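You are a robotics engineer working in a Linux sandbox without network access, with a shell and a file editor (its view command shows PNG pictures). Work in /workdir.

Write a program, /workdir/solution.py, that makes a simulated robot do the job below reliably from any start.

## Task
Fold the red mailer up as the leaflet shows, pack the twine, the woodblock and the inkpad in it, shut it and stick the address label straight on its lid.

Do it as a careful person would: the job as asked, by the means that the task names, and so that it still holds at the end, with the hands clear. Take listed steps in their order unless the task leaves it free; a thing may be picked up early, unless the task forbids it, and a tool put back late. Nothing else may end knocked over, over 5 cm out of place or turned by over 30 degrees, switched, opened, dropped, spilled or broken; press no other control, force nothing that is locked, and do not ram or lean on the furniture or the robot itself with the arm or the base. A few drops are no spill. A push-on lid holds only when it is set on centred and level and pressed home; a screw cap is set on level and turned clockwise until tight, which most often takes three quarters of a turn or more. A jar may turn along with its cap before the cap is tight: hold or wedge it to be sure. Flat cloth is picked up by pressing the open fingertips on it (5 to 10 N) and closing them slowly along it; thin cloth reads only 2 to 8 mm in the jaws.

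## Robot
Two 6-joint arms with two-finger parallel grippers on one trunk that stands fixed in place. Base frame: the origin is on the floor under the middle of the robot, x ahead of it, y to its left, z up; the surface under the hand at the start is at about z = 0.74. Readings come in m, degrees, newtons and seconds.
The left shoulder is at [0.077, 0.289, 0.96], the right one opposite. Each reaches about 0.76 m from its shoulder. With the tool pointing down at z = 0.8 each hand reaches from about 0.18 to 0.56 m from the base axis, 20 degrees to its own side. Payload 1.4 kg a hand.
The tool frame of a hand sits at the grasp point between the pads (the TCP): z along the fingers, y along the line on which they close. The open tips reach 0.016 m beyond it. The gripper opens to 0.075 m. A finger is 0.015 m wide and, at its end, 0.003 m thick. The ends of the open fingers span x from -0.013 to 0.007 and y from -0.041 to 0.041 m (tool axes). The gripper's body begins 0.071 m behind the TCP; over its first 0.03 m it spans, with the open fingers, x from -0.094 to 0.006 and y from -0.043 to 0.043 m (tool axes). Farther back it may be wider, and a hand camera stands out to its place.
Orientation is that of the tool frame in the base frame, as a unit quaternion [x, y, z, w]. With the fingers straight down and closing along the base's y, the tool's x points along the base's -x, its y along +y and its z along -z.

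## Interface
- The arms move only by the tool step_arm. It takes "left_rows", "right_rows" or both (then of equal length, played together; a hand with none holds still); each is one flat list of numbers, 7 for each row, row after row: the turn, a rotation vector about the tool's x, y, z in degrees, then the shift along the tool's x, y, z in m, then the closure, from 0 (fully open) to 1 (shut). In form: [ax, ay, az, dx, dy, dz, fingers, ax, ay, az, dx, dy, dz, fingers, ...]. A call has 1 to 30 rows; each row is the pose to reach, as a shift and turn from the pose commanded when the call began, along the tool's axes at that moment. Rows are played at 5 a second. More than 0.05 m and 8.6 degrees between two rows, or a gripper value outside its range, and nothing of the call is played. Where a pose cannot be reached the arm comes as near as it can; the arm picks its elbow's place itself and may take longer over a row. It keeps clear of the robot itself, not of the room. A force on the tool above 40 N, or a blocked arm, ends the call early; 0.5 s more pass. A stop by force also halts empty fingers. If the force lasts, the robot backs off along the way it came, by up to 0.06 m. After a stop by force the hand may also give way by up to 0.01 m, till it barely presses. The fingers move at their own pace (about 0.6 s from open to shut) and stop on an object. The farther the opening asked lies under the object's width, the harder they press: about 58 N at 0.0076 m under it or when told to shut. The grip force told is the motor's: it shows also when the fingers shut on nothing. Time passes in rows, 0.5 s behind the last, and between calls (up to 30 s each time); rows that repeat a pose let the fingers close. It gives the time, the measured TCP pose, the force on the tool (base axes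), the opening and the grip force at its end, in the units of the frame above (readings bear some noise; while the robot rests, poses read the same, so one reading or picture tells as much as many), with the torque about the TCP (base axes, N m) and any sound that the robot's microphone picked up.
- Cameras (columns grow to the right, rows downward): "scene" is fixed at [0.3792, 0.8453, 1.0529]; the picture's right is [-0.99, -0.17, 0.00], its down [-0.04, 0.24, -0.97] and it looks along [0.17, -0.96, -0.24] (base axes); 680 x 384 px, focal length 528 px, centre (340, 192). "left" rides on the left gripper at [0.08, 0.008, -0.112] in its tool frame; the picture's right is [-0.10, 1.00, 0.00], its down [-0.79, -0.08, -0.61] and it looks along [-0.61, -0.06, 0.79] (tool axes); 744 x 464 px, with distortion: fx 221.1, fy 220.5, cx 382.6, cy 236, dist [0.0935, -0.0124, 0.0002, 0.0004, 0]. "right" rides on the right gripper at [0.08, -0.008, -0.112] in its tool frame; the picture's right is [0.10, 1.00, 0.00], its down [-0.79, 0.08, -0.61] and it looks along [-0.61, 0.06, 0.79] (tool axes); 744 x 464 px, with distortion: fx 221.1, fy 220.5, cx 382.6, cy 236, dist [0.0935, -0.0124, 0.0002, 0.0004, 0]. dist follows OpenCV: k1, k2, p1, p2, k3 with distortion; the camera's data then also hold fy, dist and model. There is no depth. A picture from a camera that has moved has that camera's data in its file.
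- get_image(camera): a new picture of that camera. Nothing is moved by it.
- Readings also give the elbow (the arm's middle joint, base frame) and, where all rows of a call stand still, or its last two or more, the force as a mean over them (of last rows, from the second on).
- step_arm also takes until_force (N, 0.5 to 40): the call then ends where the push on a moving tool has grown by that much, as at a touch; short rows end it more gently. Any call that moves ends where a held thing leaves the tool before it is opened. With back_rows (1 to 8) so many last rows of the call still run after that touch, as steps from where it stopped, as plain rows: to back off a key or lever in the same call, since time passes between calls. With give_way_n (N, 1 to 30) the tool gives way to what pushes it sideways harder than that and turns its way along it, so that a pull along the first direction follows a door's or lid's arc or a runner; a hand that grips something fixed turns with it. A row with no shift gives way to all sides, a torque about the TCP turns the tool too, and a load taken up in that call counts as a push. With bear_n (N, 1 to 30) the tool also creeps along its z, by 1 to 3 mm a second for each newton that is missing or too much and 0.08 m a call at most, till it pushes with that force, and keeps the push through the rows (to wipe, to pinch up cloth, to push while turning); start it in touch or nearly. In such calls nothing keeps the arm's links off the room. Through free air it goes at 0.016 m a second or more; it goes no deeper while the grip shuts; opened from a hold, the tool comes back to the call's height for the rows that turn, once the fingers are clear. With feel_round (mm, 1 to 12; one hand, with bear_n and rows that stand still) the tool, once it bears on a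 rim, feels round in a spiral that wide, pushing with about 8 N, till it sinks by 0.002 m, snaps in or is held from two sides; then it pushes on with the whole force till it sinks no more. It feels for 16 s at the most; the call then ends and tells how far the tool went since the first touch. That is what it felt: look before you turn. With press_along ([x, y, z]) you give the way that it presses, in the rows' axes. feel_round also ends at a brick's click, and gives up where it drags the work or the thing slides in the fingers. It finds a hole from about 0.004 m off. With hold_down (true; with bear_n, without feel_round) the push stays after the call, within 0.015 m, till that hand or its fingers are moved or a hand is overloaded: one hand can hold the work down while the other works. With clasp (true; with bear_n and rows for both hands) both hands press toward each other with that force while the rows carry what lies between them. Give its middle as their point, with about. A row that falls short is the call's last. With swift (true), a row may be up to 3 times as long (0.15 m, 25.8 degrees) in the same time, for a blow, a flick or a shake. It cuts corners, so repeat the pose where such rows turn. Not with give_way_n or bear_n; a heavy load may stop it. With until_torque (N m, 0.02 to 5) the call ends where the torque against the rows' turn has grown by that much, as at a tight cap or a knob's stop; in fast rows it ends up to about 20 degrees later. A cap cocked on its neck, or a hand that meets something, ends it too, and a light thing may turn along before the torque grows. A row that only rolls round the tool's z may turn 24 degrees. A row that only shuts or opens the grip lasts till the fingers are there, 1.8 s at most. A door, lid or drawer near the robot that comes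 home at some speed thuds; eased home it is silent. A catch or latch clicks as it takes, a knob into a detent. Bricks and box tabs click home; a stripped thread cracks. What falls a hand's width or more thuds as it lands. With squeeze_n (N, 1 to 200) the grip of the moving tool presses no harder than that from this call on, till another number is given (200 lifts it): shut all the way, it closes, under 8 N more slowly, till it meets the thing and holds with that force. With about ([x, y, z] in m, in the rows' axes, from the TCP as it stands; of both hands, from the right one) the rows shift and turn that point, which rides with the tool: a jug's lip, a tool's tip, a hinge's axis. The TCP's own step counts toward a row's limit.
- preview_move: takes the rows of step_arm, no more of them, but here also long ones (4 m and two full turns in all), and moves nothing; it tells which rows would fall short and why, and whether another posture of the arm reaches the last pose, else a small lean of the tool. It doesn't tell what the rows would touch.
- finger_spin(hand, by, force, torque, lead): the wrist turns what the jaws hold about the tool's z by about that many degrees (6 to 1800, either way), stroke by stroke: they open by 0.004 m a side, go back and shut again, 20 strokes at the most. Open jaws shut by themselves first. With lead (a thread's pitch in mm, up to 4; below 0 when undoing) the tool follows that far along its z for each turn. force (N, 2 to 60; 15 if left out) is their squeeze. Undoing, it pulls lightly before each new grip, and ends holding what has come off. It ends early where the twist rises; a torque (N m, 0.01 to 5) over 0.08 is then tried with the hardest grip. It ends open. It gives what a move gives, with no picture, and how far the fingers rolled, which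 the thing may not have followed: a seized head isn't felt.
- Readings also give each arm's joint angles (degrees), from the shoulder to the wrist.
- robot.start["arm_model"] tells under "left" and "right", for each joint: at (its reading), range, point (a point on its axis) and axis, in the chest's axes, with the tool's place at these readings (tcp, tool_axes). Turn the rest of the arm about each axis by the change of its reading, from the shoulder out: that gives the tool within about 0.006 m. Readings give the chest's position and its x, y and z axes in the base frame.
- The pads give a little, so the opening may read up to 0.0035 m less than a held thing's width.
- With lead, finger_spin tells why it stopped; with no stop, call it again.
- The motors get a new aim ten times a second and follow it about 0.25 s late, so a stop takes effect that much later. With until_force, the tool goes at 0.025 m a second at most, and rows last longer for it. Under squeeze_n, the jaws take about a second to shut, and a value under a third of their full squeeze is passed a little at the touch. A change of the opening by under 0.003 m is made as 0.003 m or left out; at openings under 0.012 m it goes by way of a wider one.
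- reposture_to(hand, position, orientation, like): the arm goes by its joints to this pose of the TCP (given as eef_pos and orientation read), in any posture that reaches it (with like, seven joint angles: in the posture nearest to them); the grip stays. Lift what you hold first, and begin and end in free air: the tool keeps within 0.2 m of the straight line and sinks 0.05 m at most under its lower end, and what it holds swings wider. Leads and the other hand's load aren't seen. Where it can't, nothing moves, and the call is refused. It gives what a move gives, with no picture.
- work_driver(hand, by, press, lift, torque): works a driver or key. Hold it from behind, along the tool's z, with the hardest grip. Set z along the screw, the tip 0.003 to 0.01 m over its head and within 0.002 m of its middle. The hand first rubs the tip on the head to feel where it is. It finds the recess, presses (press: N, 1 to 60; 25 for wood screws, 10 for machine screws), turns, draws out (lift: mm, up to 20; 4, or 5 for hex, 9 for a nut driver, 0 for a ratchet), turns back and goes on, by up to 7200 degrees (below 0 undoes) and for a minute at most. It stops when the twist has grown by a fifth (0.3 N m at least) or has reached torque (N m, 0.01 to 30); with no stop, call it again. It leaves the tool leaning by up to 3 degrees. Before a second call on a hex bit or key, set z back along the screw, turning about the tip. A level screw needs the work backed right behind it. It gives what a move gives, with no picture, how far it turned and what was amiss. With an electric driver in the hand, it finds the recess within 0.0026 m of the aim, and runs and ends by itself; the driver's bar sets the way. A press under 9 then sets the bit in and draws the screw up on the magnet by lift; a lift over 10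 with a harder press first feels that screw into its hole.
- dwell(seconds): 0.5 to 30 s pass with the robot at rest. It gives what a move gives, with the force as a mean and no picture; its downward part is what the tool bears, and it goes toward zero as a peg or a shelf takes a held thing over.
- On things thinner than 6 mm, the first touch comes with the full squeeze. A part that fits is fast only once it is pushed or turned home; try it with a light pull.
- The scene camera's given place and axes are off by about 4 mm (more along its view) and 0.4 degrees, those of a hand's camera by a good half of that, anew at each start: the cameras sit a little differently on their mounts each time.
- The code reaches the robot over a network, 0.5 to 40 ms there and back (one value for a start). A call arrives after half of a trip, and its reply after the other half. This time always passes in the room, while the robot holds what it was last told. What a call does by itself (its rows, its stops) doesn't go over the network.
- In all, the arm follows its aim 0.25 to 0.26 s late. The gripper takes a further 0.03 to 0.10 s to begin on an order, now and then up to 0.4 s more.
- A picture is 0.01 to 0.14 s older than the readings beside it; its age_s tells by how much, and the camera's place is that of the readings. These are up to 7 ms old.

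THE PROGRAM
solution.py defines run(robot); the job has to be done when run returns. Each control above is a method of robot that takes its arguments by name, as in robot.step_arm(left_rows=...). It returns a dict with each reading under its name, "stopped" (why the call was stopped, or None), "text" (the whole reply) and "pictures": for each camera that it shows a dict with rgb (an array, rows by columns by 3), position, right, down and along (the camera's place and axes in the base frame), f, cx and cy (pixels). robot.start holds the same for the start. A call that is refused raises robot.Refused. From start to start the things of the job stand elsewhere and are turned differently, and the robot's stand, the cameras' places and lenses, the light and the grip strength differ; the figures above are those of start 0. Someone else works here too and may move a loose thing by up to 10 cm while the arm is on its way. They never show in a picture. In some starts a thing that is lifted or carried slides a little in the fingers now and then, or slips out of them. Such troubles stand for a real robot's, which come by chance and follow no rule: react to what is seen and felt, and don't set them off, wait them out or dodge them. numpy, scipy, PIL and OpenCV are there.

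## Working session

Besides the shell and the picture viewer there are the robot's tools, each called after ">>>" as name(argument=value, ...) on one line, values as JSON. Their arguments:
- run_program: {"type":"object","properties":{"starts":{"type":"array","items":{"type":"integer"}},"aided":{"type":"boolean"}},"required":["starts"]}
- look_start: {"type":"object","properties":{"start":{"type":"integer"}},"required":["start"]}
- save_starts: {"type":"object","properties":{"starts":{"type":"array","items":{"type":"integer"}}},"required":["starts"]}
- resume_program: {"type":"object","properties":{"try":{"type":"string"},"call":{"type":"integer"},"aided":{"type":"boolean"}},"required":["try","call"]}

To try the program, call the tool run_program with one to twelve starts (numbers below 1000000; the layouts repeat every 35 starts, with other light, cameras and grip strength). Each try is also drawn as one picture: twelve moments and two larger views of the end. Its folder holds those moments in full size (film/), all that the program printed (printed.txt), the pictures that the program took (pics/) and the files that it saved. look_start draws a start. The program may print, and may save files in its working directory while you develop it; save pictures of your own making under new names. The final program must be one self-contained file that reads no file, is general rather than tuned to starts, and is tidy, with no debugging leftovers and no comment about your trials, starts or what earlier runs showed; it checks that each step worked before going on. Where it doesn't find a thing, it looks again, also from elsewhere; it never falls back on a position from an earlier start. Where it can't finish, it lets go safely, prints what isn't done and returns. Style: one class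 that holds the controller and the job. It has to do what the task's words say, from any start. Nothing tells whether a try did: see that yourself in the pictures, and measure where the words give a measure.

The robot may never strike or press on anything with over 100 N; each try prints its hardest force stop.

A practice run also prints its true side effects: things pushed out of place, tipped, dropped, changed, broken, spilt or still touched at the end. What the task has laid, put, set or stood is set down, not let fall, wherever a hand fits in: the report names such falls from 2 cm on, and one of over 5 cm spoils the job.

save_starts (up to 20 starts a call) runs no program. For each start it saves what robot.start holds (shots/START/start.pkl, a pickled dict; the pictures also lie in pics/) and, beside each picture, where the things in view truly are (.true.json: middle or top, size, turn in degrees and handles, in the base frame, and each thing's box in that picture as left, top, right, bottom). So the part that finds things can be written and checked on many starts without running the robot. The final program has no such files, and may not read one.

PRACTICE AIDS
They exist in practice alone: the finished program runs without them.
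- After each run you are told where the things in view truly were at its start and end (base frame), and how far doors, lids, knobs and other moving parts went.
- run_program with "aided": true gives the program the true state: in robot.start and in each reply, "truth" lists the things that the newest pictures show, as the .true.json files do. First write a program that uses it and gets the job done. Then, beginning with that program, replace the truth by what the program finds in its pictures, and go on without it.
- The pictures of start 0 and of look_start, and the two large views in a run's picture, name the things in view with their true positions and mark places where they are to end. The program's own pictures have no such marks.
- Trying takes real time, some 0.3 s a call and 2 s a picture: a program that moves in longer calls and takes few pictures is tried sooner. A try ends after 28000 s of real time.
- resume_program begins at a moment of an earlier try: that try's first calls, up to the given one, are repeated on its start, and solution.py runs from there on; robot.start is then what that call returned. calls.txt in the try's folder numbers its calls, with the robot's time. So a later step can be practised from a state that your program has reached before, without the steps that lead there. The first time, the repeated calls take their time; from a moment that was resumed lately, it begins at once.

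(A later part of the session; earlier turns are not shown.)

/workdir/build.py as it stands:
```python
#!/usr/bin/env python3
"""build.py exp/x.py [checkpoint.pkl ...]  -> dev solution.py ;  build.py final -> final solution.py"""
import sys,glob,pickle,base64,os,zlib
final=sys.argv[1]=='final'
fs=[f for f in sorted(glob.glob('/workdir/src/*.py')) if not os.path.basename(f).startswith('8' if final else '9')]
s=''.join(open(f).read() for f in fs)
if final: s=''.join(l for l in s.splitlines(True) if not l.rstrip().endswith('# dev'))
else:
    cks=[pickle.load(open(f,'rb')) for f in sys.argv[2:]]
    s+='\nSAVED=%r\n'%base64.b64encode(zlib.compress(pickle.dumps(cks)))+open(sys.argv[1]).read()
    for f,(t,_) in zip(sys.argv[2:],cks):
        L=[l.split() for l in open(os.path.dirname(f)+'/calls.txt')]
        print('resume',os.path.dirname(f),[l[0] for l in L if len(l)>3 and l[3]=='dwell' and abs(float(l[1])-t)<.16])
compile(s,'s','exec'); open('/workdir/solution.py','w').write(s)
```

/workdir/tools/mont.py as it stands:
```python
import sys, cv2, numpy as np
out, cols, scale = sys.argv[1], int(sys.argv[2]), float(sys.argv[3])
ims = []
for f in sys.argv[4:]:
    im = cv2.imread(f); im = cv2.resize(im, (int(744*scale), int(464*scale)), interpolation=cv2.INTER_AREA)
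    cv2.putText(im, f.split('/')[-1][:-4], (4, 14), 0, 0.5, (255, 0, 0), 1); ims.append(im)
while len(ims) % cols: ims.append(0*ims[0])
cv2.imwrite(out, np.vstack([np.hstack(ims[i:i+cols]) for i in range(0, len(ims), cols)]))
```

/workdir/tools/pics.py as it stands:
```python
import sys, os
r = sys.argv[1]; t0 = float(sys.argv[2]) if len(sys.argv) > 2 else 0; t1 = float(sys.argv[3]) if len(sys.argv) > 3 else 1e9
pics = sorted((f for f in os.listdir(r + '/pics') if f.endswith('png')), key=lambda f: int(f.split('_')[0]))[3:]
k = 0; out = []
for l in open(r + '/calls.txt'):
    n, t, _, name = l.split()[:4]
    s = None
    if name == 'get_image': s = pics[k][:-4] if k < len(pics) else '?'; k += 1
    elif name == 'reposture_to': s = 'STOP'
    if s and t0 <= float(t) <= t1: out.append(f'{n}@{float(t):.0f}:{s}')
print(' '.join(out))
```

View /tmp/a.png

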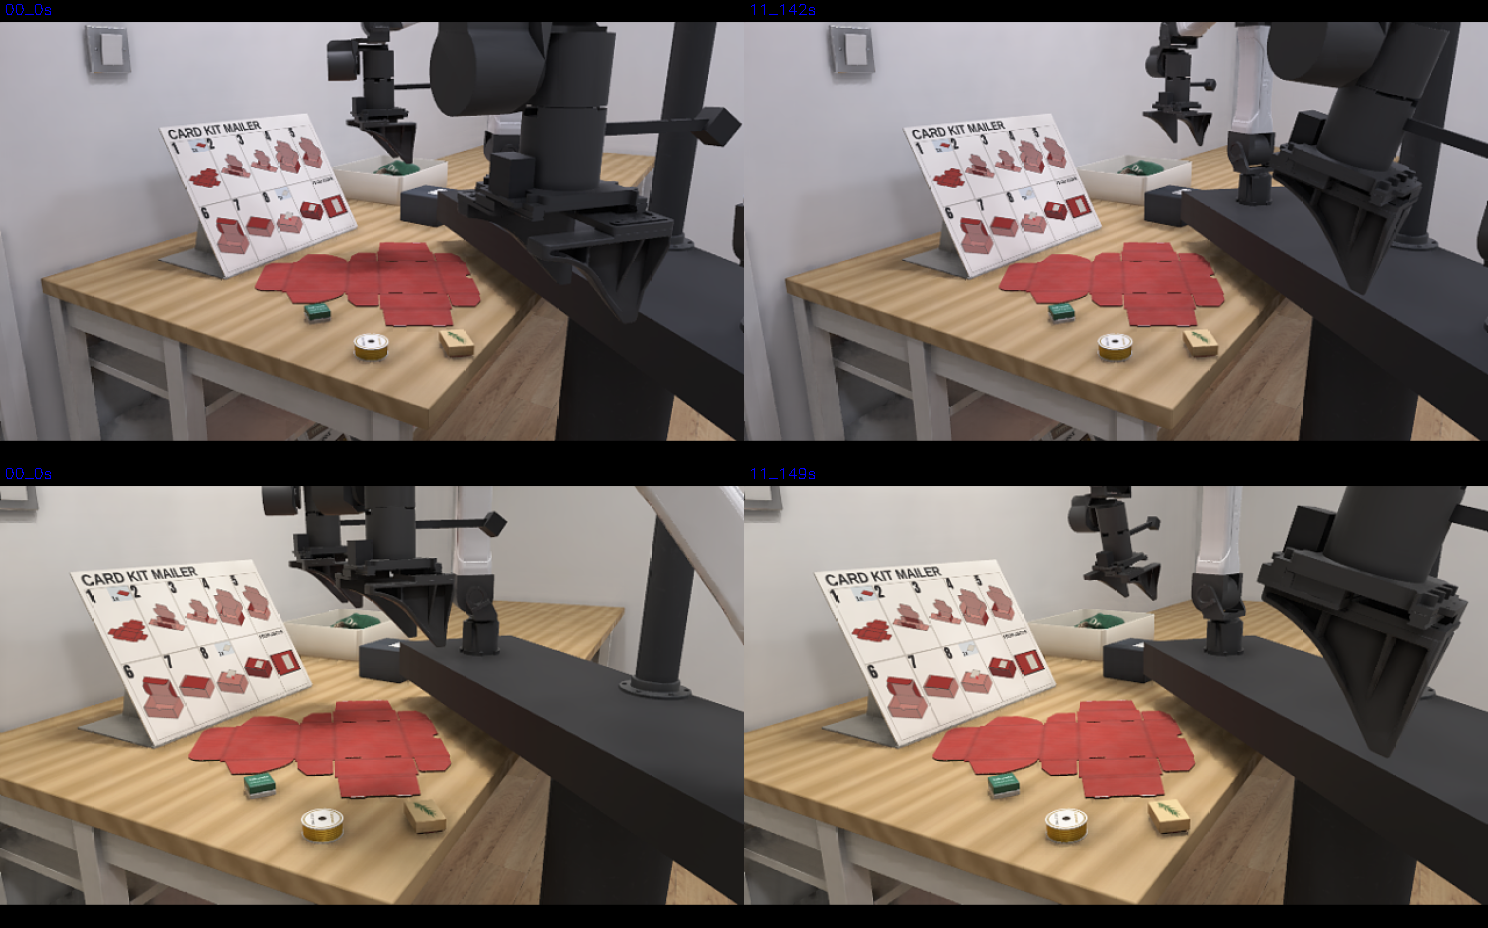

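```bash
cd /workdir && sed -n 222,324p src/50_shut.py; python3 tools/pics.py runs/117_start663 975 1100; python3 tools/pics.py runs/117_start698 900 1100; python3 tools/pics.py runs/118_start721 740 1100
```

```text
            self.go(RIGHT, self.on_label(placed(place, TABLE + FEEDER), grip, -16, 14), 0.03)
            likeness, found = find_thing(self.view(RIGHT), "label", place, 0.012)
            self.seen("label", likeness, found)  # dev
            if likeness > 0.55 and abs(wrap(found[2] - place[2])) < 10:
                place = found
            elif attempt % 2 == 0:
                self.locate("label")
                continue
            label = placed(place, TABLE + FEEDER)
            before, under = (self.on_label(label, grip, y, -7, 0.03) for y in (-13, depth))
            self.move(RIGHT, before, speed=0.06)
            self.settle(RIGHT, before)
            self.move(RIGHT, under @ inv(before) @ self.aim(RIGHT), speed=0.05)
            self.settle(RIGHT, under)
            trim = self.aim(RIGHT) @ inv(under)
            self.move(RIGHT, *[(trim @ self.on_label(label, grip, depth + y, z, gap), gap)
                               for y, z, gap in ((4, 2, 0.03), (5, 5, 0.015), (7, 8, 0))], None, None, None, speed=0.04)
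            self.say('pinched', hands=[RIGHT])  # dev
            pinched = inv(label) @ self.tip(RIGHT)
            self.note('pinch', 1000 * pinched[:3, 3], '%.0f' % empty)  # dev
            self.move(RIGHT, *[self.on_label(label, grip, y, z) for y, z in ((14, 15), (16, 35), (10, 60), (-5, 105))],
                      speed=0.04)
            self.say('peeled', hands=[RIGHT])  # dev
            if self.now["right_grip_force"] > empty:
                return pinched
        raise Trouble("the label would not come off its feeder")

    def lay_label(self, grip, pinched):
        """Set the label's far end on the lid, let the rest roll down, and pin it there while the fingers leave it."""
        free = 0.058 + norm(pinched[1:3, 3] + [0.018, 0])

        def laying(back, up):
            point = pinched[0, 3], 0.04 - back * free, up * free
            return self.label_spot() @ pose(point, rot("x", 42 - grip[2]) @ pinched[:3, :3])

        self.move(RIGHT, *self.route(RIGHT, raised(laying(0.59, 1), 0.034), 0, load=(0.04, 0.05)))
        self.recheck()
        self.move(RIGHT, laying(0.59, 1), speed=0.1)
        self.settle(RIGHT, laying(0.59, 1))
        trim = self.aim(RIGHT) @ inv(self.tip(RIGHT))
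        stations = (0.62, 0.72), (0.76, 0.5), (0.88, 0.27), (0.94, 0.12)
        self.move(RIGHT, *[trim @ laying(*station) for station in stations], None, speed=0.04)
        self.say('laid', hands=[RIGHT])  # dev
        self.recheck()
        opened = self.aim(RIGHT) @ pose([0, 0.005 if grip[0] == 0 else -0.005, 0])
        away = [pose(self.way(shift)) @ opened for shift in ((0, -0.05, 0), (0, -0.055, 0.04))]
        self.press(LEFT, self.dabs([(0, 0.016)], [opened, *away])[0], 7)
        self.say('pinned', hands=HANDS)  # dev
        self.move(RIGHT, (opened, 0.016), None, None, *away, speed=0.05)
        self.lift(LEFT)
        self.recheck()
        self.park(RIGHT)

    def dabs(self, points, shun=()):
        """Poses of the left fingertips on points of the label that leave most room, also to poses of the right hand."""
        points = apply(self.label_spot(), np.c_[points, np.zeros(len(points))])
        turns = np.array([hand_axes(heading, lean, tilt) for heading in range(-150, 31, 30)
                          for lean in (-15, 5, 25, 42) for tilt in (-30, -15, 0, 15, 30)])
        ease = np.min([self.ease(LEFT, [pose(point, R) for R in turns], 0, PANELS)
                       for point in (*points, points[0] + 0.025 * UP)], axis=0)
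        balls = np.array([arm_balls(LEFT, pose(points[0], R), 0) for R in turns])
        balls[..., 3] += 0.2 * norm(balls[..., :3] - points[0], axis=-1).clip(None, 0.2) - 0.01
        for tip in shun:
            ease = np.minimum(ease, ball_gap(balls, arm_balls(RIGHT, tip, 0.016)).min(1))
        self.note('dabs', '%.3f' % ease.max())  # dev
        return [pose(point, turns[np.argmax(ease.clip(None, 0.03) - 0.02 * turns[:, 2, 2])]) for point in points]

    def stick_label(self):
        """Bring feeder and mailer into reach, lay the label on the lid, dab it down and put the feeder back."""
        self.mirror = 1
        self.park(LEFT)
        self.locate("label")
        home = placed(self.things["label"])
        for attempt in range(5):
            grip, shove, place = self.plan_label()
            if not shove or attempt == 4:
                break
            self.shove_feeder(shove)
            self.locate("label")
        shoved = attempt > 0
        for height in (56, 55, 53, 52):
            if abs(wrap(place_of(self.box())[2] - place[2])) > 5:
                self.slide([blend(self.box(), placed(place, TABLE + CARD / 2), t) for t in np.linspace(0.2, 1, 5)],
                           [(x, y, height) for x in (-80, 80) for y in (-35, 0, 35)])
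        self.park(LEFT)
        self.lay_label(grip, self.take_label(grip))
        dabs = self.dabs([(x, y) for y in (0.03, 0.01, -0.01, -0.028) for x in (-0.015, 0.015)])
        self.go(LEFT, raised(dabs[0], 0.025))
        for dab in dabs:
            self.move(LEFT, raised(dab, 0.013), raised(dab, 0.004), self.pushing(LEFT, dab, -4 * UP), None,
                      raised(dab, 0.013))
        self.say('dabbed')  # dev
        self.lift(LEFT)
        view = self.watch(LEFT, self.label_spot()[:3, 3], 0.1)
        self.recheck()
        likeness, place = find_thing(view, "stuck label", self.box()[:3, 3], 0.06, TABLE + 0.06, True)
        self.seen("label", likeness, place)  # dev
        for _ in range(3):
            astray = (inv(home) @ placed(self.things["label"]))[1, 3]
            if shoved and astray > 0.015:
                self.shove_feeder(-astray)
        if likeness < 0.6 or abs(wrap(place[2] - place_of(self.box())[2], 180)) > 8:
            raise Trouble("the label does not lie straight on the lid")
585@992:634_left 586@992:635_right 589@997:638_left 590@997:639_right 595@1009:644_left 596@1009:645_right 609@1039:659_left 610@1039:660_left 611@1040:661_right
545@914:592_left 546@914:593_right 549@919:596_left 550@919:597_right 555@931:603_left 556@931:604_right 569@959:617_left 570@959:618_left 571@959:619_right
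458@743:504_left 459@743:505_right 462@749:508_left 463@749:509_right 468@762:515_left 469@762:516_right 482@793:529_left 483@793:530_left 484@793:531_right
```

```bash
cd /workdir && sed -n 150,222p src/50_shut.py; A=runs/117_start663/pics; B=runs/118_start721/pics; python3 tools/mont.py /tmp/a.png 3 0.75 $A/635_right.png $A/639_right.png $A/659_left.png $B/505_right.png $B/509_right.png $B/529_left.png; python3 tools/pics.py runs/117_start663 900 975; grep -h "^  rel" runs/{098,1[01]?}_*/log.txt | sed 's/.* add/add/' | grep " 5[0-9]\]"
```

```text
                self.expect(crease, angle, 1)
            if not self.looks_rather(self.recheck(), *({"lid": angle} for angle in (80, 70, 55, 35))):
                return
        raise Trouble("the lid would not stay shut")

    # ------------------------------------------------------------------ labelling

    def on_label(self, label, grip, y, z, gap=0.0):
        """Fingers that come in over the label's free end: y is how far the lower tip is past it (mm), z its height."""
        heading, lean, tilt = grip
        sign = 1 if heading == 0 else -1
        return self.at([0, y - 40, z], heading, lean, sign * tilt, label) @ pose([0, sign * gap / 2, 0])

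    def label_spot(self):
        return self.box() @ pose(LABEL_SPOT)

    def plan_label(self):
        """The grip for the label, how far the feeder must move to allow it, and the mailer's place for laying it on."""
        label, here = placed(self.things["label"], TABLE + FEEDER), place_of(self.box())
        across = min(self.sites["lid"][1], 0)
        places = np.array([here] + [(x, across, yaw) for yaw in (-95, -80, -65, -50) for x in (0.44, 0.47)])
        shoves = np.array([0, 0.06] if map_value(self.map["low"], apply(label, [0, 0.105, 0])) > 0.08 else [0])
        cost = np.add.outer(0.008 * (shoves > 0),
                            0.006 * (places != here).any(1) + 0.00002 * np.abs(places - here)[:, 2])
        spots = [placed(place) @ pose(LABEL_SPOT) for place in places]
        pinning = [np.array([arm_balls(LEFT, pose(spot[:3, 3], hand_axes(heading, lean)), 0)[16:]
                             for heading in (-120, -90, -60) for lean in (15, 40)]) for spot in spots]

        def laying_room(grip, spot, left_arms):
            tip = self.on_label(spot, (*grip[:2], 42), 10, 8)
            balls = arm_balls(RIGHT, tip, 0)
            bulk = balls[norm(balls[:, :3] - tip[:3, 3], axis=1) > 0.06]
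            return min(0.002 * self.margin(RIGHT, tip), block_gap(bulk, *TRUNK).min(),
                       (bulk[:, 2] - bulk[:, 3]).min() - TABLE,
                       block_gap(bulk, spot @ pose(-LABEL_SPOT), (0.089, 0.058, 0.06)).min(),
                       0.006 + 0.4 * ball_gap(left_arms, balls).min(1).max())

        best = -np.inf, None
        for grip in product((0, 180), range(-60, 41, 10), (45, 38, 30)):
            taking = np.min([self.ease(RIGHT, [self.on_label(label, grip, y + 1000 * far, z) for far in shoves], 0.03,
                                       ("feeder", "arm")) for y, z in ((8, -3), (-12, 5), (12, 35))], axis=0)
            laying = [laying_room(grip, spot, arms) for spot, arms in zip(spots, pinning)]
            awkward = 0.0003 * (45 - grip[2]) + 0.00012 * abs(grip[1])
            merit = np.minimum.outer(taking, laying).clip(None, 0.024) - cost - awkward
            if merit.max() > best[0]:
                i, k = np.unravel_index(merit.argmax(), merit.shape)
                best = merit.max(), (grip, shoves[i], places[k])
        self.note('label plan', (round(best[0], 3), *best[1][:2], best[1][2][2].round()))  # dev
        return best[1]

    def shove_feeder(self, far):
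        """Push the feeder along the label's length, with the open fingers astride the label."""
        label, way = placed(self.things["label"], TABLE + FEEDER), np.sign(far)
        along, touch = way * label[:3, 1], self.at([0, 38 - 66 * way, -16], 90, 8 * way, 0, label)
        before = pose(-0.012 * along) @ touch
        self.go(RIGHT, raised(before, 0.03), OPEN)
        self.settle(RIGHT, raised(before, 0.03))
        self.move(RIGHT, before, self.pushing(RIGHT, pose((abs(far) + 0.035) * along) @ touch, 12 * along), None,
                  speed=0.04)
        self.note('shoved', 1000 * (inv(label) @ self.tip(RIGHT))[:3, 3], self.now['right_contact_force'])  # dev
        self.things["label"] = place_of(pose((self.tip(RIGHT) - touch)[:3, 3] @ along * along) @ label)
        self.move(RIGHT, *[pose(height * UP - 0.01 * along) @ self.tip(RIGHT) for height in (0, 0.05)], speed=0.08)

    def take_label(self, grip):
        """Pinch the label's free end and peel it off the feeder. Gives the fingertips' pose on the label.

        The label is too thin to show in the fingers' gap, but they press harder on it than on each other."""
        self.fingers(RIGHT, 0)
        self.wait(0.5)
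        empty = 1.14 * self.now["right_grip_force"]
        for attempt, depth in enumerate((4, 4, 7, 7, 2, 2, 4, 4)):
            place = self.things["label"]
            self.go(RIGHT, self.on_label(placed(place, TABLE + FEEDER), grip, -16, 14), 0.03)
539@910:586_left 540@910:587_right 543@916:590_left 544@916:591_right 554@933:602_left 555@933:603_right 562@941:610_left 563@941:611_right 568@951:616_left 569@952:617_right 572@964:620_right 577@974:625_right
```

View /tmp/a.png

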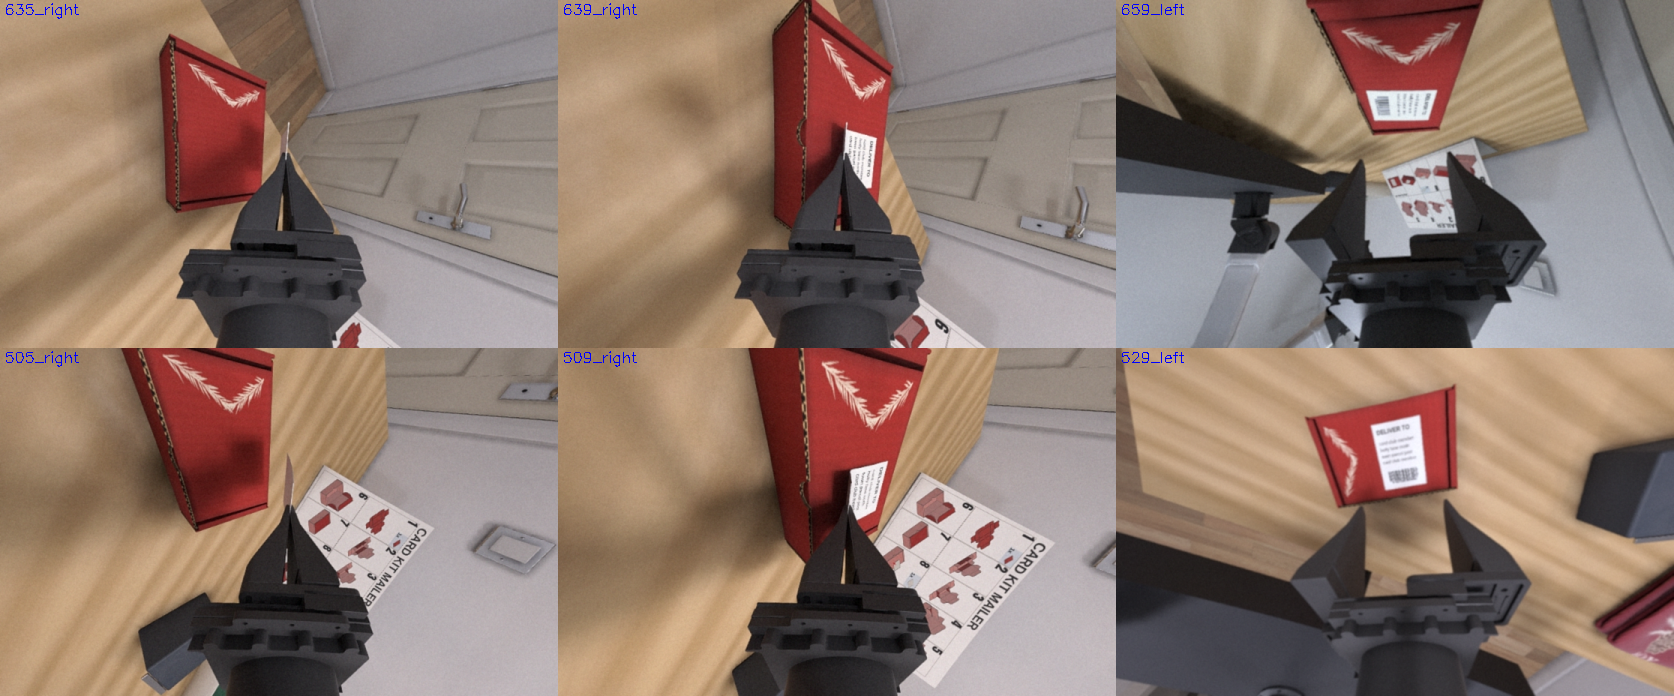

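```bash
cd /workdir && python3 build.py final && cp solution.py bak/final_123.py && cp -r src bak/src_123 && diff bak/final_117.py solution.py; awk 'length>120' solution.py | wc -l
```

```text
1093c1093,1096
<         self.go(hand, tips[np.argmax(self.ease(hand, tips, OPEN).clip(None, 0.02) * 3 - cost)], OPEN)
---
>         tip = tips[np.argmax(self.ease(hand, tips, OPEN).clip(None, 0.02) * 3 - cost)]
>         if self.room_gaps(arm_balls(hand, tip, OPEN))["tall"].min() < -0.005:
>             raise Trouble(f"something tall leaves the {hand} hand no room to look")
>         self.go(hand, tip, OPEN)
1190a1194
>         known = blank_gap(self.box(), MAP) < 0.02
1198a1203
>                 self.map["tall"] = map_table(views, self.box()[None, :2, 3], known)["tall"]
1200,1201c1205
<         feeder = feeder_block(self.things["label"])[0]
<         known = (blank_gap(self.box(), MAP) < 0.02) | (norm(MAP - feeder[:3, 3], axis=-1) < 0.15)
---
>         known |= norm(MAP - feeder_block(self.things["label"])[0][:3, 3], axis=-1) < 0.15
1724c1728
<             if min(self.angles()[name] for name in walls) > 83.5:
---
>             if min(self.angles()[name] for name in walls) > 85.5:
1727c1731
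<                 beyond[name] += np.clip(87 - self.angles()[name], -5, 7)
---
>                 beyond[name] += np.clip(88.5 - self.angles()[name], -5, 7)
0
```

>>> run_program(starts=[722,723,724,725,726,727,728,729,730,731,732,734])

```text
start 722: the program ran to its end; ended at 775 s after 481 calls; force stops 0; side effects: none; picture: runs/123_start722/film.png
truly, at the start (base frame, m): red mailer middle [0.468, -0.117, 0.741], turned -4.0 degrees; twine middle [0.611, 0.224, 0.749], turned 1.0 degrees; red mailer inside top [0.468, -0.113, 0.743], turned -4.0 degrees; woodblock middle [0.327, 0.157, 0.749], turned -15.0 degrees; inkpad middle [0.365, 0.245, 0.749], turned 68.0 degrees; address label middle [0.458, -0.44, 0.815], turned -90.0 degrees; red mailer left front ear middle [0.353, -0.194, 0.741], turned to -0.0 degrees (shut 90.0, open 0.0); red mailer left outer wall middle [0.351, -0.11, 0.741], turned to -0.0 degrees (shut 90.0, open 0.0); red mailer left wall top middle [0.318, -0.108, 0.741], turned to 0.0 degrees (shut 90.0, open 0.0); red mailer left inner wall middle [0.287, -0.106, 0.741], turned to 0.0 degrees (shut 90.0, open 0.0); red mailer front wall middle [0.463, -0.202, 0.741], turned to 0.0 degrees (shut 90.0, open 0.0); red mailer left back ear middle [0.364, -0.026, 0.741], turned to 0.0 degrees (shut 90.0, open 0.0); red mailer back wall middle [0.473, -0.031, 0.741], turned to -0.0 degrees (shut 90.0, open 0.0); red mailer right front ear middle [0.572, -0.208, 0.741], turned to -0.0 degrees (shut 90.0, open 0.0); red mailer left lid wing middle [0.381, 0.059, 0.741], turned to 0.0 degrees (shut 90.0, open 0.0); red mailer right outer wall middle [0.585, -0.124, 0.741], turned to -0.0 degrees (shut 90.0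, open 0.0)
truly, at the end (base frame, m): red mailer middle [0.431, -0.029, 0.741], turned -53.0 degrees; address label middle [0.441, -0.045, 0.799], turned -54.0 degrees; label feeder middle [0.501, -0.44, 0.777], turned -90.0 degrees; red mailer right front ear middle [0.456, -0.117, 0.769], turned to 89.5 degrees (shut 90.0, open 0.0); red mailer right wall top middle [0.482, -0.098, 0.799], turned to 90.8 degrees (shut 90.0, open 0.0); red mailer left wall top middle [0.38, 0.039, 0.8], turned to 87.3 degrees (shut 90.0, open 0.0); red mailer front wall middle [0.385, -0.063, 0.77], turned to 89.4 degrees (shut 90.0, open 0.0); red mailer tuck flap middle [0.388, -0.061, 0.769], turned to 88.0 degrees (shut 90.0, open 0.0); red mailer right outer wall middle [0.484, -0.1, 0.771], turned to 89.5 degrees (shut 90.0, open 0.0); red mailer right lid wing middle [0.475, -0.087, 0.776], turned to 102.1 degrees (shut 90.0, open 0.0); red mailer right inner wall middle [0.479, -0.095, 0.771], turned to 88.5 degrees (shut 90.0, open 0.0); red mailer left outer wall middle [0.378, 0.042, 0.771], turned to 89.5 degrees (shut 90.0, open 0.0); red mailer left inner wall middle [0.382, 0.036, 0.771], turned to 92.0 degrees (shut 90.0, open 0.0); red mailer left lid wing middle [0.388, 0.029, 0.776], turned to 103.2 degrees (shut 90.0, open 0.0); red mailer lid middle [0.431, -0.029, 0.797], turned to 91.5 degrees (shut 90.0, open 0.0); red mailer back wall middle [0.476, 0.004, 0.771], turned to 90.9 degrees (shut 90.0, open 0.0)
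truly, parts that move: red mailer left front ear turns from 90 (shut) to 0 (open) degrees: -0 at the start, -46.8 to 164.8 on the way, 89.5 at the end; red mailer left outer wall turns from 90 (shut) to 0 (open) degrees: -0 at the start, -0 to 90.5 on the way, 89.5 at the end; red mailer left wall top turns from 90 (shut) to 0 (open) degrees: 0 at the start, 0 to 99 on the way, 87.3 at the end; red mailer left inner wall turns from 90 (shut) to 0 (open) degrees: 0 at the start, 0 to 109.2 on the way, 92 at the end; red mailer front wall turns from 90 (shut) to 0 (open) degrees: 0 at the start, 0 to 153.5 on the way, 89.4 at the end; red mailer left back ear turns from 90 (shut) to 0 (open) degrees: 0 at the start, -44.5 to 172 on the way, 89.5 at the end; red mailer back wall turns from 90 (shut) to 0 (open) degrees: -0 at the start, -0.1 to 152.8 on the way, 90.9 at the end; red mailer right front ear turns from 90 (shut) to 0 (open) degrees: -0 at the start, -46.8 to 168.2 on the way, 89.5 at the end

start 723: the program ran to its end; ended at 847 s after 531 calls; force stops 0; side effects: none; picture: runs/123_start723/film.png
truly, at the start (base frame, m): red mailer middle [0.37, -0.073, 0.741], turned -170.0 degrees; twine middle [0.336, 0.198, 0.749], turned -93.0 degrees; red mailer inside top [0.371, -0.077, 0.743], turned -170.0 degrees; woodblock middle [0.476, 0.176, 0.749], turned -18.0 degrees; inkpad middle [0.448, 0.288, 0.749], turned 175.0 degrees; address label middle [0.438, -0.411, 0.815], turned -72.0 degrees; red mailer right back ear middle [0.278, -0.176, 0.741], turned to 0.0 degrees (shut 90.0, open 0.0); red mailer right outer wall middle [0.255, -0.095, 0.741], turned to -0.0 degrees (shut 90.0, open 0.0); red mailer back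 wall middle [0.386, -0.158, 0.741], turned to -0.0 degrees (shut 90.0, open 0.0); red mailer right wall top middle [0.223, -0.101, 0.741], turned to 0.0 degrees (shut 90.0, open 0.0); red mailer right inner wall middle [0.192, -0.106, 0.741], turned to 0.0 degrees (shut 90.0, open 0.0); red mailer right lid wing middle [0.305, -0.259, 0.741], turned to 0.0 degrees (shut 90.0, open 0.0); red mailer right front ear middle [0.247, -0.011, 0.741], turned to -0.0 degrees (shut 90.0, open 0.0); red mailer lid middle [0.401, -0.24, 0.741], turned to -0.0 degrees (shut 90.0, open 0.0); red mailer front wall middle [0.355, 0.01, 0.741], turned to 0.0 degrees (shut 90.0, open 0.0); red mailer left back ear middle [0.494, -0.136, 0.741], turned to 0.0 degrees (shut 90.0, open 0.0)
truly, at the end (base frame, m): red mailer middle [0.431, -0.011, 0.741], turned -53.0 degrees; address label middle [0.439, -0.023, 0.799], turned -54.0 degrees; label feeder middle [0.479, -0.397, 0.777], turned -72.0 degrees; red mailer left wall top middle [0.38, 0.058, 0.8], turned to 88.6 degrees (shut 90.0, open 0.0); red mailer left outer wall middle [0.378, 0.06, 0.771], turned to 89.5 degrees (shut 90.0, open 0.0); red mailer right wall top middle [0.481, -0.079, 0.8], turned to 86.0 degrees (shut 90.0, open 0.0); red mailer left inner wall middle [0.382, 0.055, 0.771], turned to 90.7 degrees (shut 90.0, open 0.0); red mailer front wall middle [0.385, -0.044, 0.77], turned to 89.4 degrees (shut 90.0, open 0.0); red mailer left lid wing middle [0.388, 0.048, 0.776], turned to 103.2 degrees (shut 90.0, open 0.0); red mailer tuck flap middle [0.387, -0.043, 0.769], turned to 88.0 degrees (shut 90.0, open 0.0); red mailer right outer wall middle [0.483, -0.082, 0.771], turned to 89.5 degrees (shut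 90.0, open 0.0); red mailer right inner wall middle [0.479, -0.076, 0.771], turned to 93.3 degrees (shut 90.0, open 0.0); red mailer right lid wing middle [0.474, -0.069, 0.776], turned to 101.9 degrees (shut 90.0, open 0.0); red mailer lid middle [0.431, -0.01, 0.797], turned to 91.5 degrees (shut 90.0, open 0.0); red mailer back wall middle [0.476, 0.023, 0.771], turned to 90.9 degrees (shut 90.0, open 0.0); folded red t-shirt middle [0.345, -0.645, 0.771], turned -89.0 degrees
truly, parts that move: red mailer right back ear turns from 90 (shut) to 0 (open) degrees: 0 at the start, -55.4 to 163.2 on the way, 89.5 at the end; red mailer right outer wall turns from 90 (shut) to 0 (open) degrees: -0 at the start, -0 to 90.4 on the way, 89.5 at the end; red mailer back wall turns from 90 (shut) to 0 (open) degrees: -0 at the start, -0.1 to 155.8 on the way, 90.9 at the end; red mailer right wall top turns from 90 (shut) to 0 (open) degrees: 0 at the start, 0 to 99.5 on the way, 86 at the end; red mailer right inner wall turns from 90 (shut) to 0 (open) degrees: 0 at the start, 0 to 107.2 on the way, 93.3 at the end; red mailer right lid wing turns from 90 (shut) to 0 (open) degrees: 0 at the start, -0.9 to 172 on the way, 101.9 at the end; red mailer right front ear turns from 90 (shut) to 0 (open) degrees: -0 at the start, -40.7 to 165.7 on the way, 89.5 at the end; red mailer lid turns from 90 (shut) to 0 (open) degrees: -0 at the start, -40.8 to 91.5 on the way, 91.5 at the end

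start 724: the program ran to its end; ended at 826 s after 495 calls; force stops 0; side effects: none; picture: runs/123_start724/film.png
truly, at the start (base frame, m): red mailer middle [0.405, 0.137, 0.741], turned -126.0 degrees; twine middle [0.354, 0.357, 0.749], turned -175.0 degrees; red mailer inside top [0.409, 0.135, 0.743], turned -126.0 degrees; woodblock middle [0.438, 0.339, 0.749], turned 27.0 degrees; inkpad middle [0.654, 0.29, 0.749], turned 146.0 degrees; address label middle [0.334, -0.224, 0.815], turned -119.0 degrees; red mailer right inner wall middle [0.298, -0.009, 0.741], turned to 0.0 degrees (shut 90.0, open 0.0); red mailer right wall top middle [0.317, 0.016, 0.741], turned to 0.0 degrees (shut 90.0, open 0.0); red mailer right outer wall middle [0.336, 0.042, 0.741], turned to -0.0 degrees (shut 90.0, open 0.0); red mailer right front ear middle [0.273, 0.098, 0.741], turned to -0.0 degrees (shut 90.0, open 0.0); red mailer right back ear middle [0.408, -0.001, 0.741], turned to 0.0 degrees (shut 90.0, open 0.0); label feeder middle [0.372, -0.245, 0.777], turned -119.0 degrees; red mailer right lid wing middle [0.485, -0.043, 0.741], turned to 0.0 degrees (shut 90.0, open 0.0); red mailer front wall middle [0.337, 0.187, 0.741], turned to 0.0 degrees (shut 90.0, open 0.0); red mailer left front ear middle [0.402, 0.275, 0.741], turned to -0.0 degrees (shut 90.0, open 0.0); red mailer back wall middle [0.475, 0.086, 0.741], turned to -0.0 degrees (shut 90.0, open 0.0)
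truly, at the end (base frame, m): address label middle [0.443, -0.05, 0.799], turned -96.0 degrees; label feeder middle [0.372, -0.245, 0.777], turned -119.0 degrees; red mailer right wall top middle [0.436, -0.112, 0.8], turned to 80.8 degrees (shut 90.0, open 0.0); red mailer right outer wall middle [0.435, -0.115, 0.771], turned to 89.6 degrees (shut 90.0, open 0.0); red mailer right inner wall middle [0.436, -0.108, 0.772], turned to 98.4 degrees (shut 90.0, open 0.0); red mailer right lid wing middle [0.438, -0.1, 0.776], turned to 102.1 degrees (shut 90.0, open 0.0); red mailer left wall top middle [0.454, 0.057, 0.8], turned to 85.1 degrees (shut 90.0, open 0.0); red mailer left outer wall middle [0.454, 0.061, 0.771], turned to 89.5 degrees (shut 90.0, open 0.0); red mailer left inner wall middle [0.453, 0.054, 0.772], turned to 94.2 degrees (shut 90.0, open 0.0); red mailer left lid wing middle [0.453, 0.044, 0.776], turned to 103.3 degrees (shut 90.0, open 0.0); red mailer lid middle [0.445, -0.027, 0.797], turned to 91.5 degrees (shut 90.0, open 0.0); red mailer front wall middle [0.388, -0.021, 0.77], turned to 89.4 degrees (shut 90.0, open 0.0); red mailer tuck flap middle [0.391, -0.022, 0.769], turned to 88.0 degrees (shut 90.0, open 0.0); folded red t-shirt middle [0.445, -0.595, 0.771], turned -89.0 degrees; folded red t-shirt middle [0.455, -0.59, 0.75], turned -91.0 degrees; red mailer back wall middle [0.5, -0.033, 0.771], turned to 90.9 degrees (shut 90.0, open 0.0)
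truly, parts that move: red mailer right inner wall turns from 90 (shut) to 0 (open) degrees: 0 at the start, 0 to 108.1 on the way, 98.4 at the end; red mailer right wall top turns from 90 (shut) to 0 (open) degrees: 0 at the start, 0 to 99.2 on the way, 80.8 at the end; red mailer right outer wall turns from 90 (shut) to 0 (open) degrees: -0 at the start, -0 to 90.4 on the way, 89.6 at the end; red mailer right front ear turns from 90 (shut) to 0 (open) degrees: -0 at the start, -19.7 to 159.2 on the way, 89.5 at the end; red mailer right back ear turns from 90 (shut) to 0 (open) degrees: 0 at the start, -43.4 to 161.1 on the way, 89.5 at the end; red mailer right lid wing turns from 90 (shut) to 0 (open) degrees: 0 at the start, -1.5 to 172 on the way, 102.1 at the end; red mailer front wall turns from 90 (shut) to 0 (open) degrees: 0 at the start, 0 to 153.6 on the way, 89.4 at the end; red mailer left front ear turns from 90 (shut) to 0 (open) degrees: -0 at the start, -46.7 to 167.1 on the way, 89.5 at the end

start 725: the program ran to its end; ended at 826 s after 502 calls; force stops 0; side effects: none; picture: runs/123_start725/film.png
truly, at the start (base frame, m): red mailer middle [0.436, 0.001, 0.741], turned -109.0 degrees; twine middle [0.38, 0.253, 0.749], turned -106.0 degrees; red mailer inside top [0.44, 0.0, 0.743], turned -109.0 degrees; woodblock middle [0.511, 0.273, 0.749], turned 9.0 degrees; inkpad middle [0.488, 0.34, 0.749], turned -96.0 degrees; address label middle [0.412, -0.366, 0.815], turned -74.0 degrees; red mailer left front ear middle [0.391, 0.132, 0.741], turned to -0.0 degrees (shut 90.0, open 0.0); red mailer left inner wall middle [0.494, 0.173, 0.741], turned to 0.0 degrees (shut 90.0, open 0.0); red mailer left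 wall top middle [0.484, 0.143, 0.741], turned to 0.0 degrees (shut 90.0, open 0.0); red mailer left outer wall middle [0.474, 0.112, 0.741], turned to -0.0 degrees (shut 90.0, open 0.0); label feeder middle [0.453, -0.354, 0.777], turned -74.0 degrees; red mailer front wall middle [0.355, 0.028, 0.741], turned to 0.0 degrees (shut 90.0, open 0.0); red mailer left back ear middle [0.551, 0.078, 0.741], turned to 0.0 degrees (shut 90.0, open 0.0); folded red t-shirt middle [0.445, -0.595, 0.771], turned -89.0 degrees; folded red t-shirt middle [0.455, -0.59, 0.75], turned -91.0 degrees; red mailer back wall middle [0.517, -0.026, 0.741], turned to -0.0 degrees (shut 90.0, open 0.0)
truly, at the end (base frame, m): red mailer middle [0.43, -0.017, 0.741], turned -54.0 degrees; address label middle [0.441, -0.031, 0.799], turned -55.0 degrees; label feeder middle [0.453, -0.354, 0.777], turned -74.0 degrees; red mailer left wall top middle [0.38, 0.053, 0.799], turned to 92.4 degrees (shut 90.0, open 0.0); red mailer right front ear middle [0.454, -0.104, 0.769], turned to 89.5 degrees (shut 90.0, open 0.0); red mailer left outer wall middle [0.378, 0.055, 0.771], turned to 89.5 degrees (shut 90.0, open 0.0); red mailer right wall top middle [0.48, -0.086, 0.799], turned to 92.1 degrees (shut 90.0, open 0.0); red mailer left inner wall middle [0.383, 0.05, 0.771], turned to 86.9 degrees (shut 90.0, open 0.0); red mailer left lid wing middle [0.388, 0.042, 0.776], turned to 103.2 degrees (shut 90.0, open 0.0); red mailer front wall middle [0.384, -0.05, 0.77], turned to 89.4 degrees (shut 90.0, open 0.0); red mailer tuck flap middle [0.386, -0.048, 0.769], turned to 88.0 degrees (shut 90.0, open 0.0); red mailer right outer wall middle [0.481, -0.089, 0.771], turned to 89.5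 degrees (shut 90.0, open 0.0); red mailer right inner wall middle [0.477, -0.083, 0.771], turned to 87.2 degrees (shut 90.0, open 0.0); red mailer right lid wing middle [0.473, -0.075, 0.776], turned to 102.1 degrees (shut 90.0, open 0.0); red mailer lid middle [0.43, -0.016, 0.797], turned to 91.5 degrees (shut 90.0, open 0.0); folded red t-shirt middle [0.445, -0.595, 0.771], turned -89.0 degrees
truly, parts that move: red mailer left front ear turns from 90 (shut) to 0 (open) degrees: -0 at the start, -59.1 to 155.7 on the way, 89.5 at the end; red mailer left inner wall turns from 90 (shut) to 0 (open) degrees: 0 at the start, 0 to 105.6 on the way, 86.9 at the end; red mailer left wall top turns from 90 (shut) to 0 (open) degrees: 0 at the start, 0 to 99 on the way, 92.4 at the end; red mailer left outer wall turns from 90 (shut) to 0 (open) degrees: -0 at the start, -0 to 90.5 on the way, 89.5 at the end; red mailer front wall turns from 90 (shut) to 0 (open) degrees: 0 at the start, 0 to 157.2 on the way, 89.4 at the end; red mailer left back ear turns from 90 (shut) to 0 (open) degrees: 0 at the start, -17.7 to 172 on the way, 89.5 at the end; red mailer back wall turns from 90 (shut) to 0 (open) degrees: -0 at the start, -0.1 to 152.2 on the way, 90.9 at the end; red mailer right inner wall turns from 90 (shut) to 0 (open) degrees: 0 at the start, 0 to 111.4 on the way, 87.2 at the end

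start 726: the program ran to its end; ended at 874 s after 520 calls; force stops 0; side effects: none; picture: runs/123_start726/film.png
truly, at the start (base frame, m): red mailer middle [0.421, 0.083, 0.741], turned -61.0 degrees; twine middle [0.221, 0.311, 0.749], turned 142.0 degrees; red mailer inside top [0.424, 0.085, 0.743], turned -61.0 degrees; woodblock middle [0.43, 0.366, 0.749], turned 90.0 degrees; inkpad middle [0.431, 0.291, 0.749], turned -20.0 degrees; address label middle [0.505, -0.259, 0.815], turned -63.0 degrees; red mailer left inner wall middle [0.332, 0.241, 0.741], turned to 0.0 degrees (shut 90.0, open 0.0); red mailer left wall top middle [0.347, 0.213, 0.741], turned to 0.0 degrees (shut 90.0, open 0.0); red mailer front wall middle [0.346, 0.041, 0.741], turned to 0.0 degrees (shut 90.0, open 0.0); red mailer left outer wall middle [0.363, 0.185, 0.741], turned to -0.0 degrees (shut 90.0, open 0.0); red mailer left back ear middle [0.44, 0.22, 0.741], turned to 0.0 degrees (shut 90.0, open 0.0); red mailer right front ear middle [0.401, -0.054, 0.741], turned to -0.0 degrees (shut 90.0, open 0.0); red mailer left front ear middle [0.293, 0.137, 0.741], turned to -0.0 degrees (shut 90.0, open 0.0); red mailer left lid wing middle [0.521, 0.252, 0.741], turned to 0.0 degrees (shut 90.0, open 0.0); red mailer right outer wall middle [0.478, -0.02, 0.741], turned to -0.0 degrees (shut 90.0, open 0.0); red mailer right wall top middle [0.494, -0.048, 0.741], turned to 0.0 degrees (shut 90.0, open 0.0)
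truly, at the end (base frame, m): red mailer middle [0.436, -0.023, 0.741], turned -52.0 degrees; address label middle [0.445, -0.035, 0.799], turned -52.0 degrees; label feeder middle [0.544, -0.239, 0.777], turned -63.0 degrees; folded red t-shirt middle [0.395, -0.545, 0.771], turned -89.0 degrees; red mailer left wall top middle [0.384, 0.045, 0.8], turned to 87.4 degrees (shut 90.0, open 0.0); folded red t-shirt middle [0.405, -0.54, 0.75], turned -91.0 degrees; red mailer right wall top middle [0.488, -0.09, 0.8], turned to 90.4 degrees (shut 90.0, open 0.0); red mailer front wall middle [0.391, -0.058, 0.77], turned to 89.4 degrees (shut 90.0, open 0.0); red mailer tuck flap middle [0.393, -0.056, 0.769], turned to 88.0 degrees (shut 90.0, open 0.0); red mailer left outer wall middle [0.382, 0.047, 0.771], turned to 89.5 degrees (shut 90.0, open 0.0); red mailer right outer wall middle [0.49, -0.093, 0.771], turned to 89.5 degrees (shut 90.0, open 0.0); red mailer left inner wall middle [0.386, 0.042, 0.771], turned to 91.9 degrees (shut 90.0, open 0.0); red mailer right lid wing middle [0.48, -0.08, 0.776], turned to 101.9 degrees (shut 90.0, open 0.0); red mailer right inner wall middle [0.485, -0.087, 0.771], turned to 88.9 degrees (shut 90.0, open 0.0); red mailer left lid wing middle [0.392, 0.035, 0.776], turned to 103.2 degrees (shut 90.0, open 0.0); red mailer lid middle [0.436, -0.023, 0.797], turned to 91.5 degrees (shut 90.0, open 0.0)
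truly, parts that move: red mailer left inner wall turns from 90 (shut) to 0 (open) degrees: 0 at the start, 0 to 105.2 on the way, 91.9 at the end; red mailer left wall top turns from 90 (shut) to 0 (open) degrees: 0 at the start, 0 to 99 on the way, 87.4 at the end; red mailer front wall turns from 90 (shut) to 0 (open) degrees: 0 at the start, 0 to 156 on the way, 89.4 at the end; red mailer left outer wall turns from 90 (shut) to 0 (open) degrees: -0 at the start, -0 to 90.5 on the way, 89.5 at the end; red mailer left back ear turns from 90 (shut) to 0 (open) degrees: 0 at the start, -58.8 to 172 on the way, 89.5 at the end; red mailer right front ear turns from 90 (shut) to 0 (open) degrees: -0 at the start, -54.9 to 163.7 on the way, 89.5 at the end; red mailer left front ear turns from 90 (shut) to 0 (open) degrees: -0 at the start, -54.9 to 162.5 on the way, 89.5 at the end; red mailer left lid wing turns from 90 (shut) to 0 (open) degrees: 0 at the start, -0.1 to 172 on the way, 103.2 at the end

start 727: the program ran to its end; ended at 849 s after 528 calls; force stops 0; side effects: none; picture: runs/123_start727/film.png
truly, at the start (base frame, m): red mailer middle [0.377, 0.084, 0.741], turned -177.0 degrees; twine middle [0.581, 0.359, 0.749], turned -31.0 degrees; red mailer inside top [0.377, 0.08, 0.743], turned -177.0 degrees; woodblock middle [0.512, 0.267, 0.749], turned 25.0 degrees; inkpad middle [0.385, 0.373, 0.749], turned 90.0 degrees; address label middle [0.349, -0.31, 0.815], turned -83.0 degrees; red mailer right back ear middle [0.272, -0.006, 0.741], turned to 0.0 degrees (shut 90.0, open 0.0); red mailer right lid wing middle [0.288, -0.091, 0.741], turned to 0.0 degrees (shut 90.0, open 0.0); red mailer back wall middle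 [0.382, -0.001, 0.741], turned to -0.0 degrees (shut 90.0, open 0.0); red mailer lid middle [0.386, -0.085, 0.741], turned to -0.0 degrees (shut 90.0, open 0.0); red mailer right outer wall middle [0.26, 0.078, 0.741], turned to -0.0 degrees (shut 90.0, open 0.0); red mailer right front ear middle [0.263, 0.163, 0.741], turned to -0.0 degrees (shut 90.0, open 0.0); red mailer right wall top middle [0.227, 0.076, 0.741], turned to -0.0 degrees (shut 90.0, open 0.0); red mailer right inner wall middle [0.196, 0.075, 0.741], turned to -0.0 degrees (shut 90.0, open 0.0); red mailer front wall middle [0.373, 0.169, 0.741], turned to 0.0 degrees (shut 90.0, open 0.0); red mailer tuck flap middle [0.39, -0.165, 0.741], turned to -0.0 degrees (shut 90.0, open 0.0)
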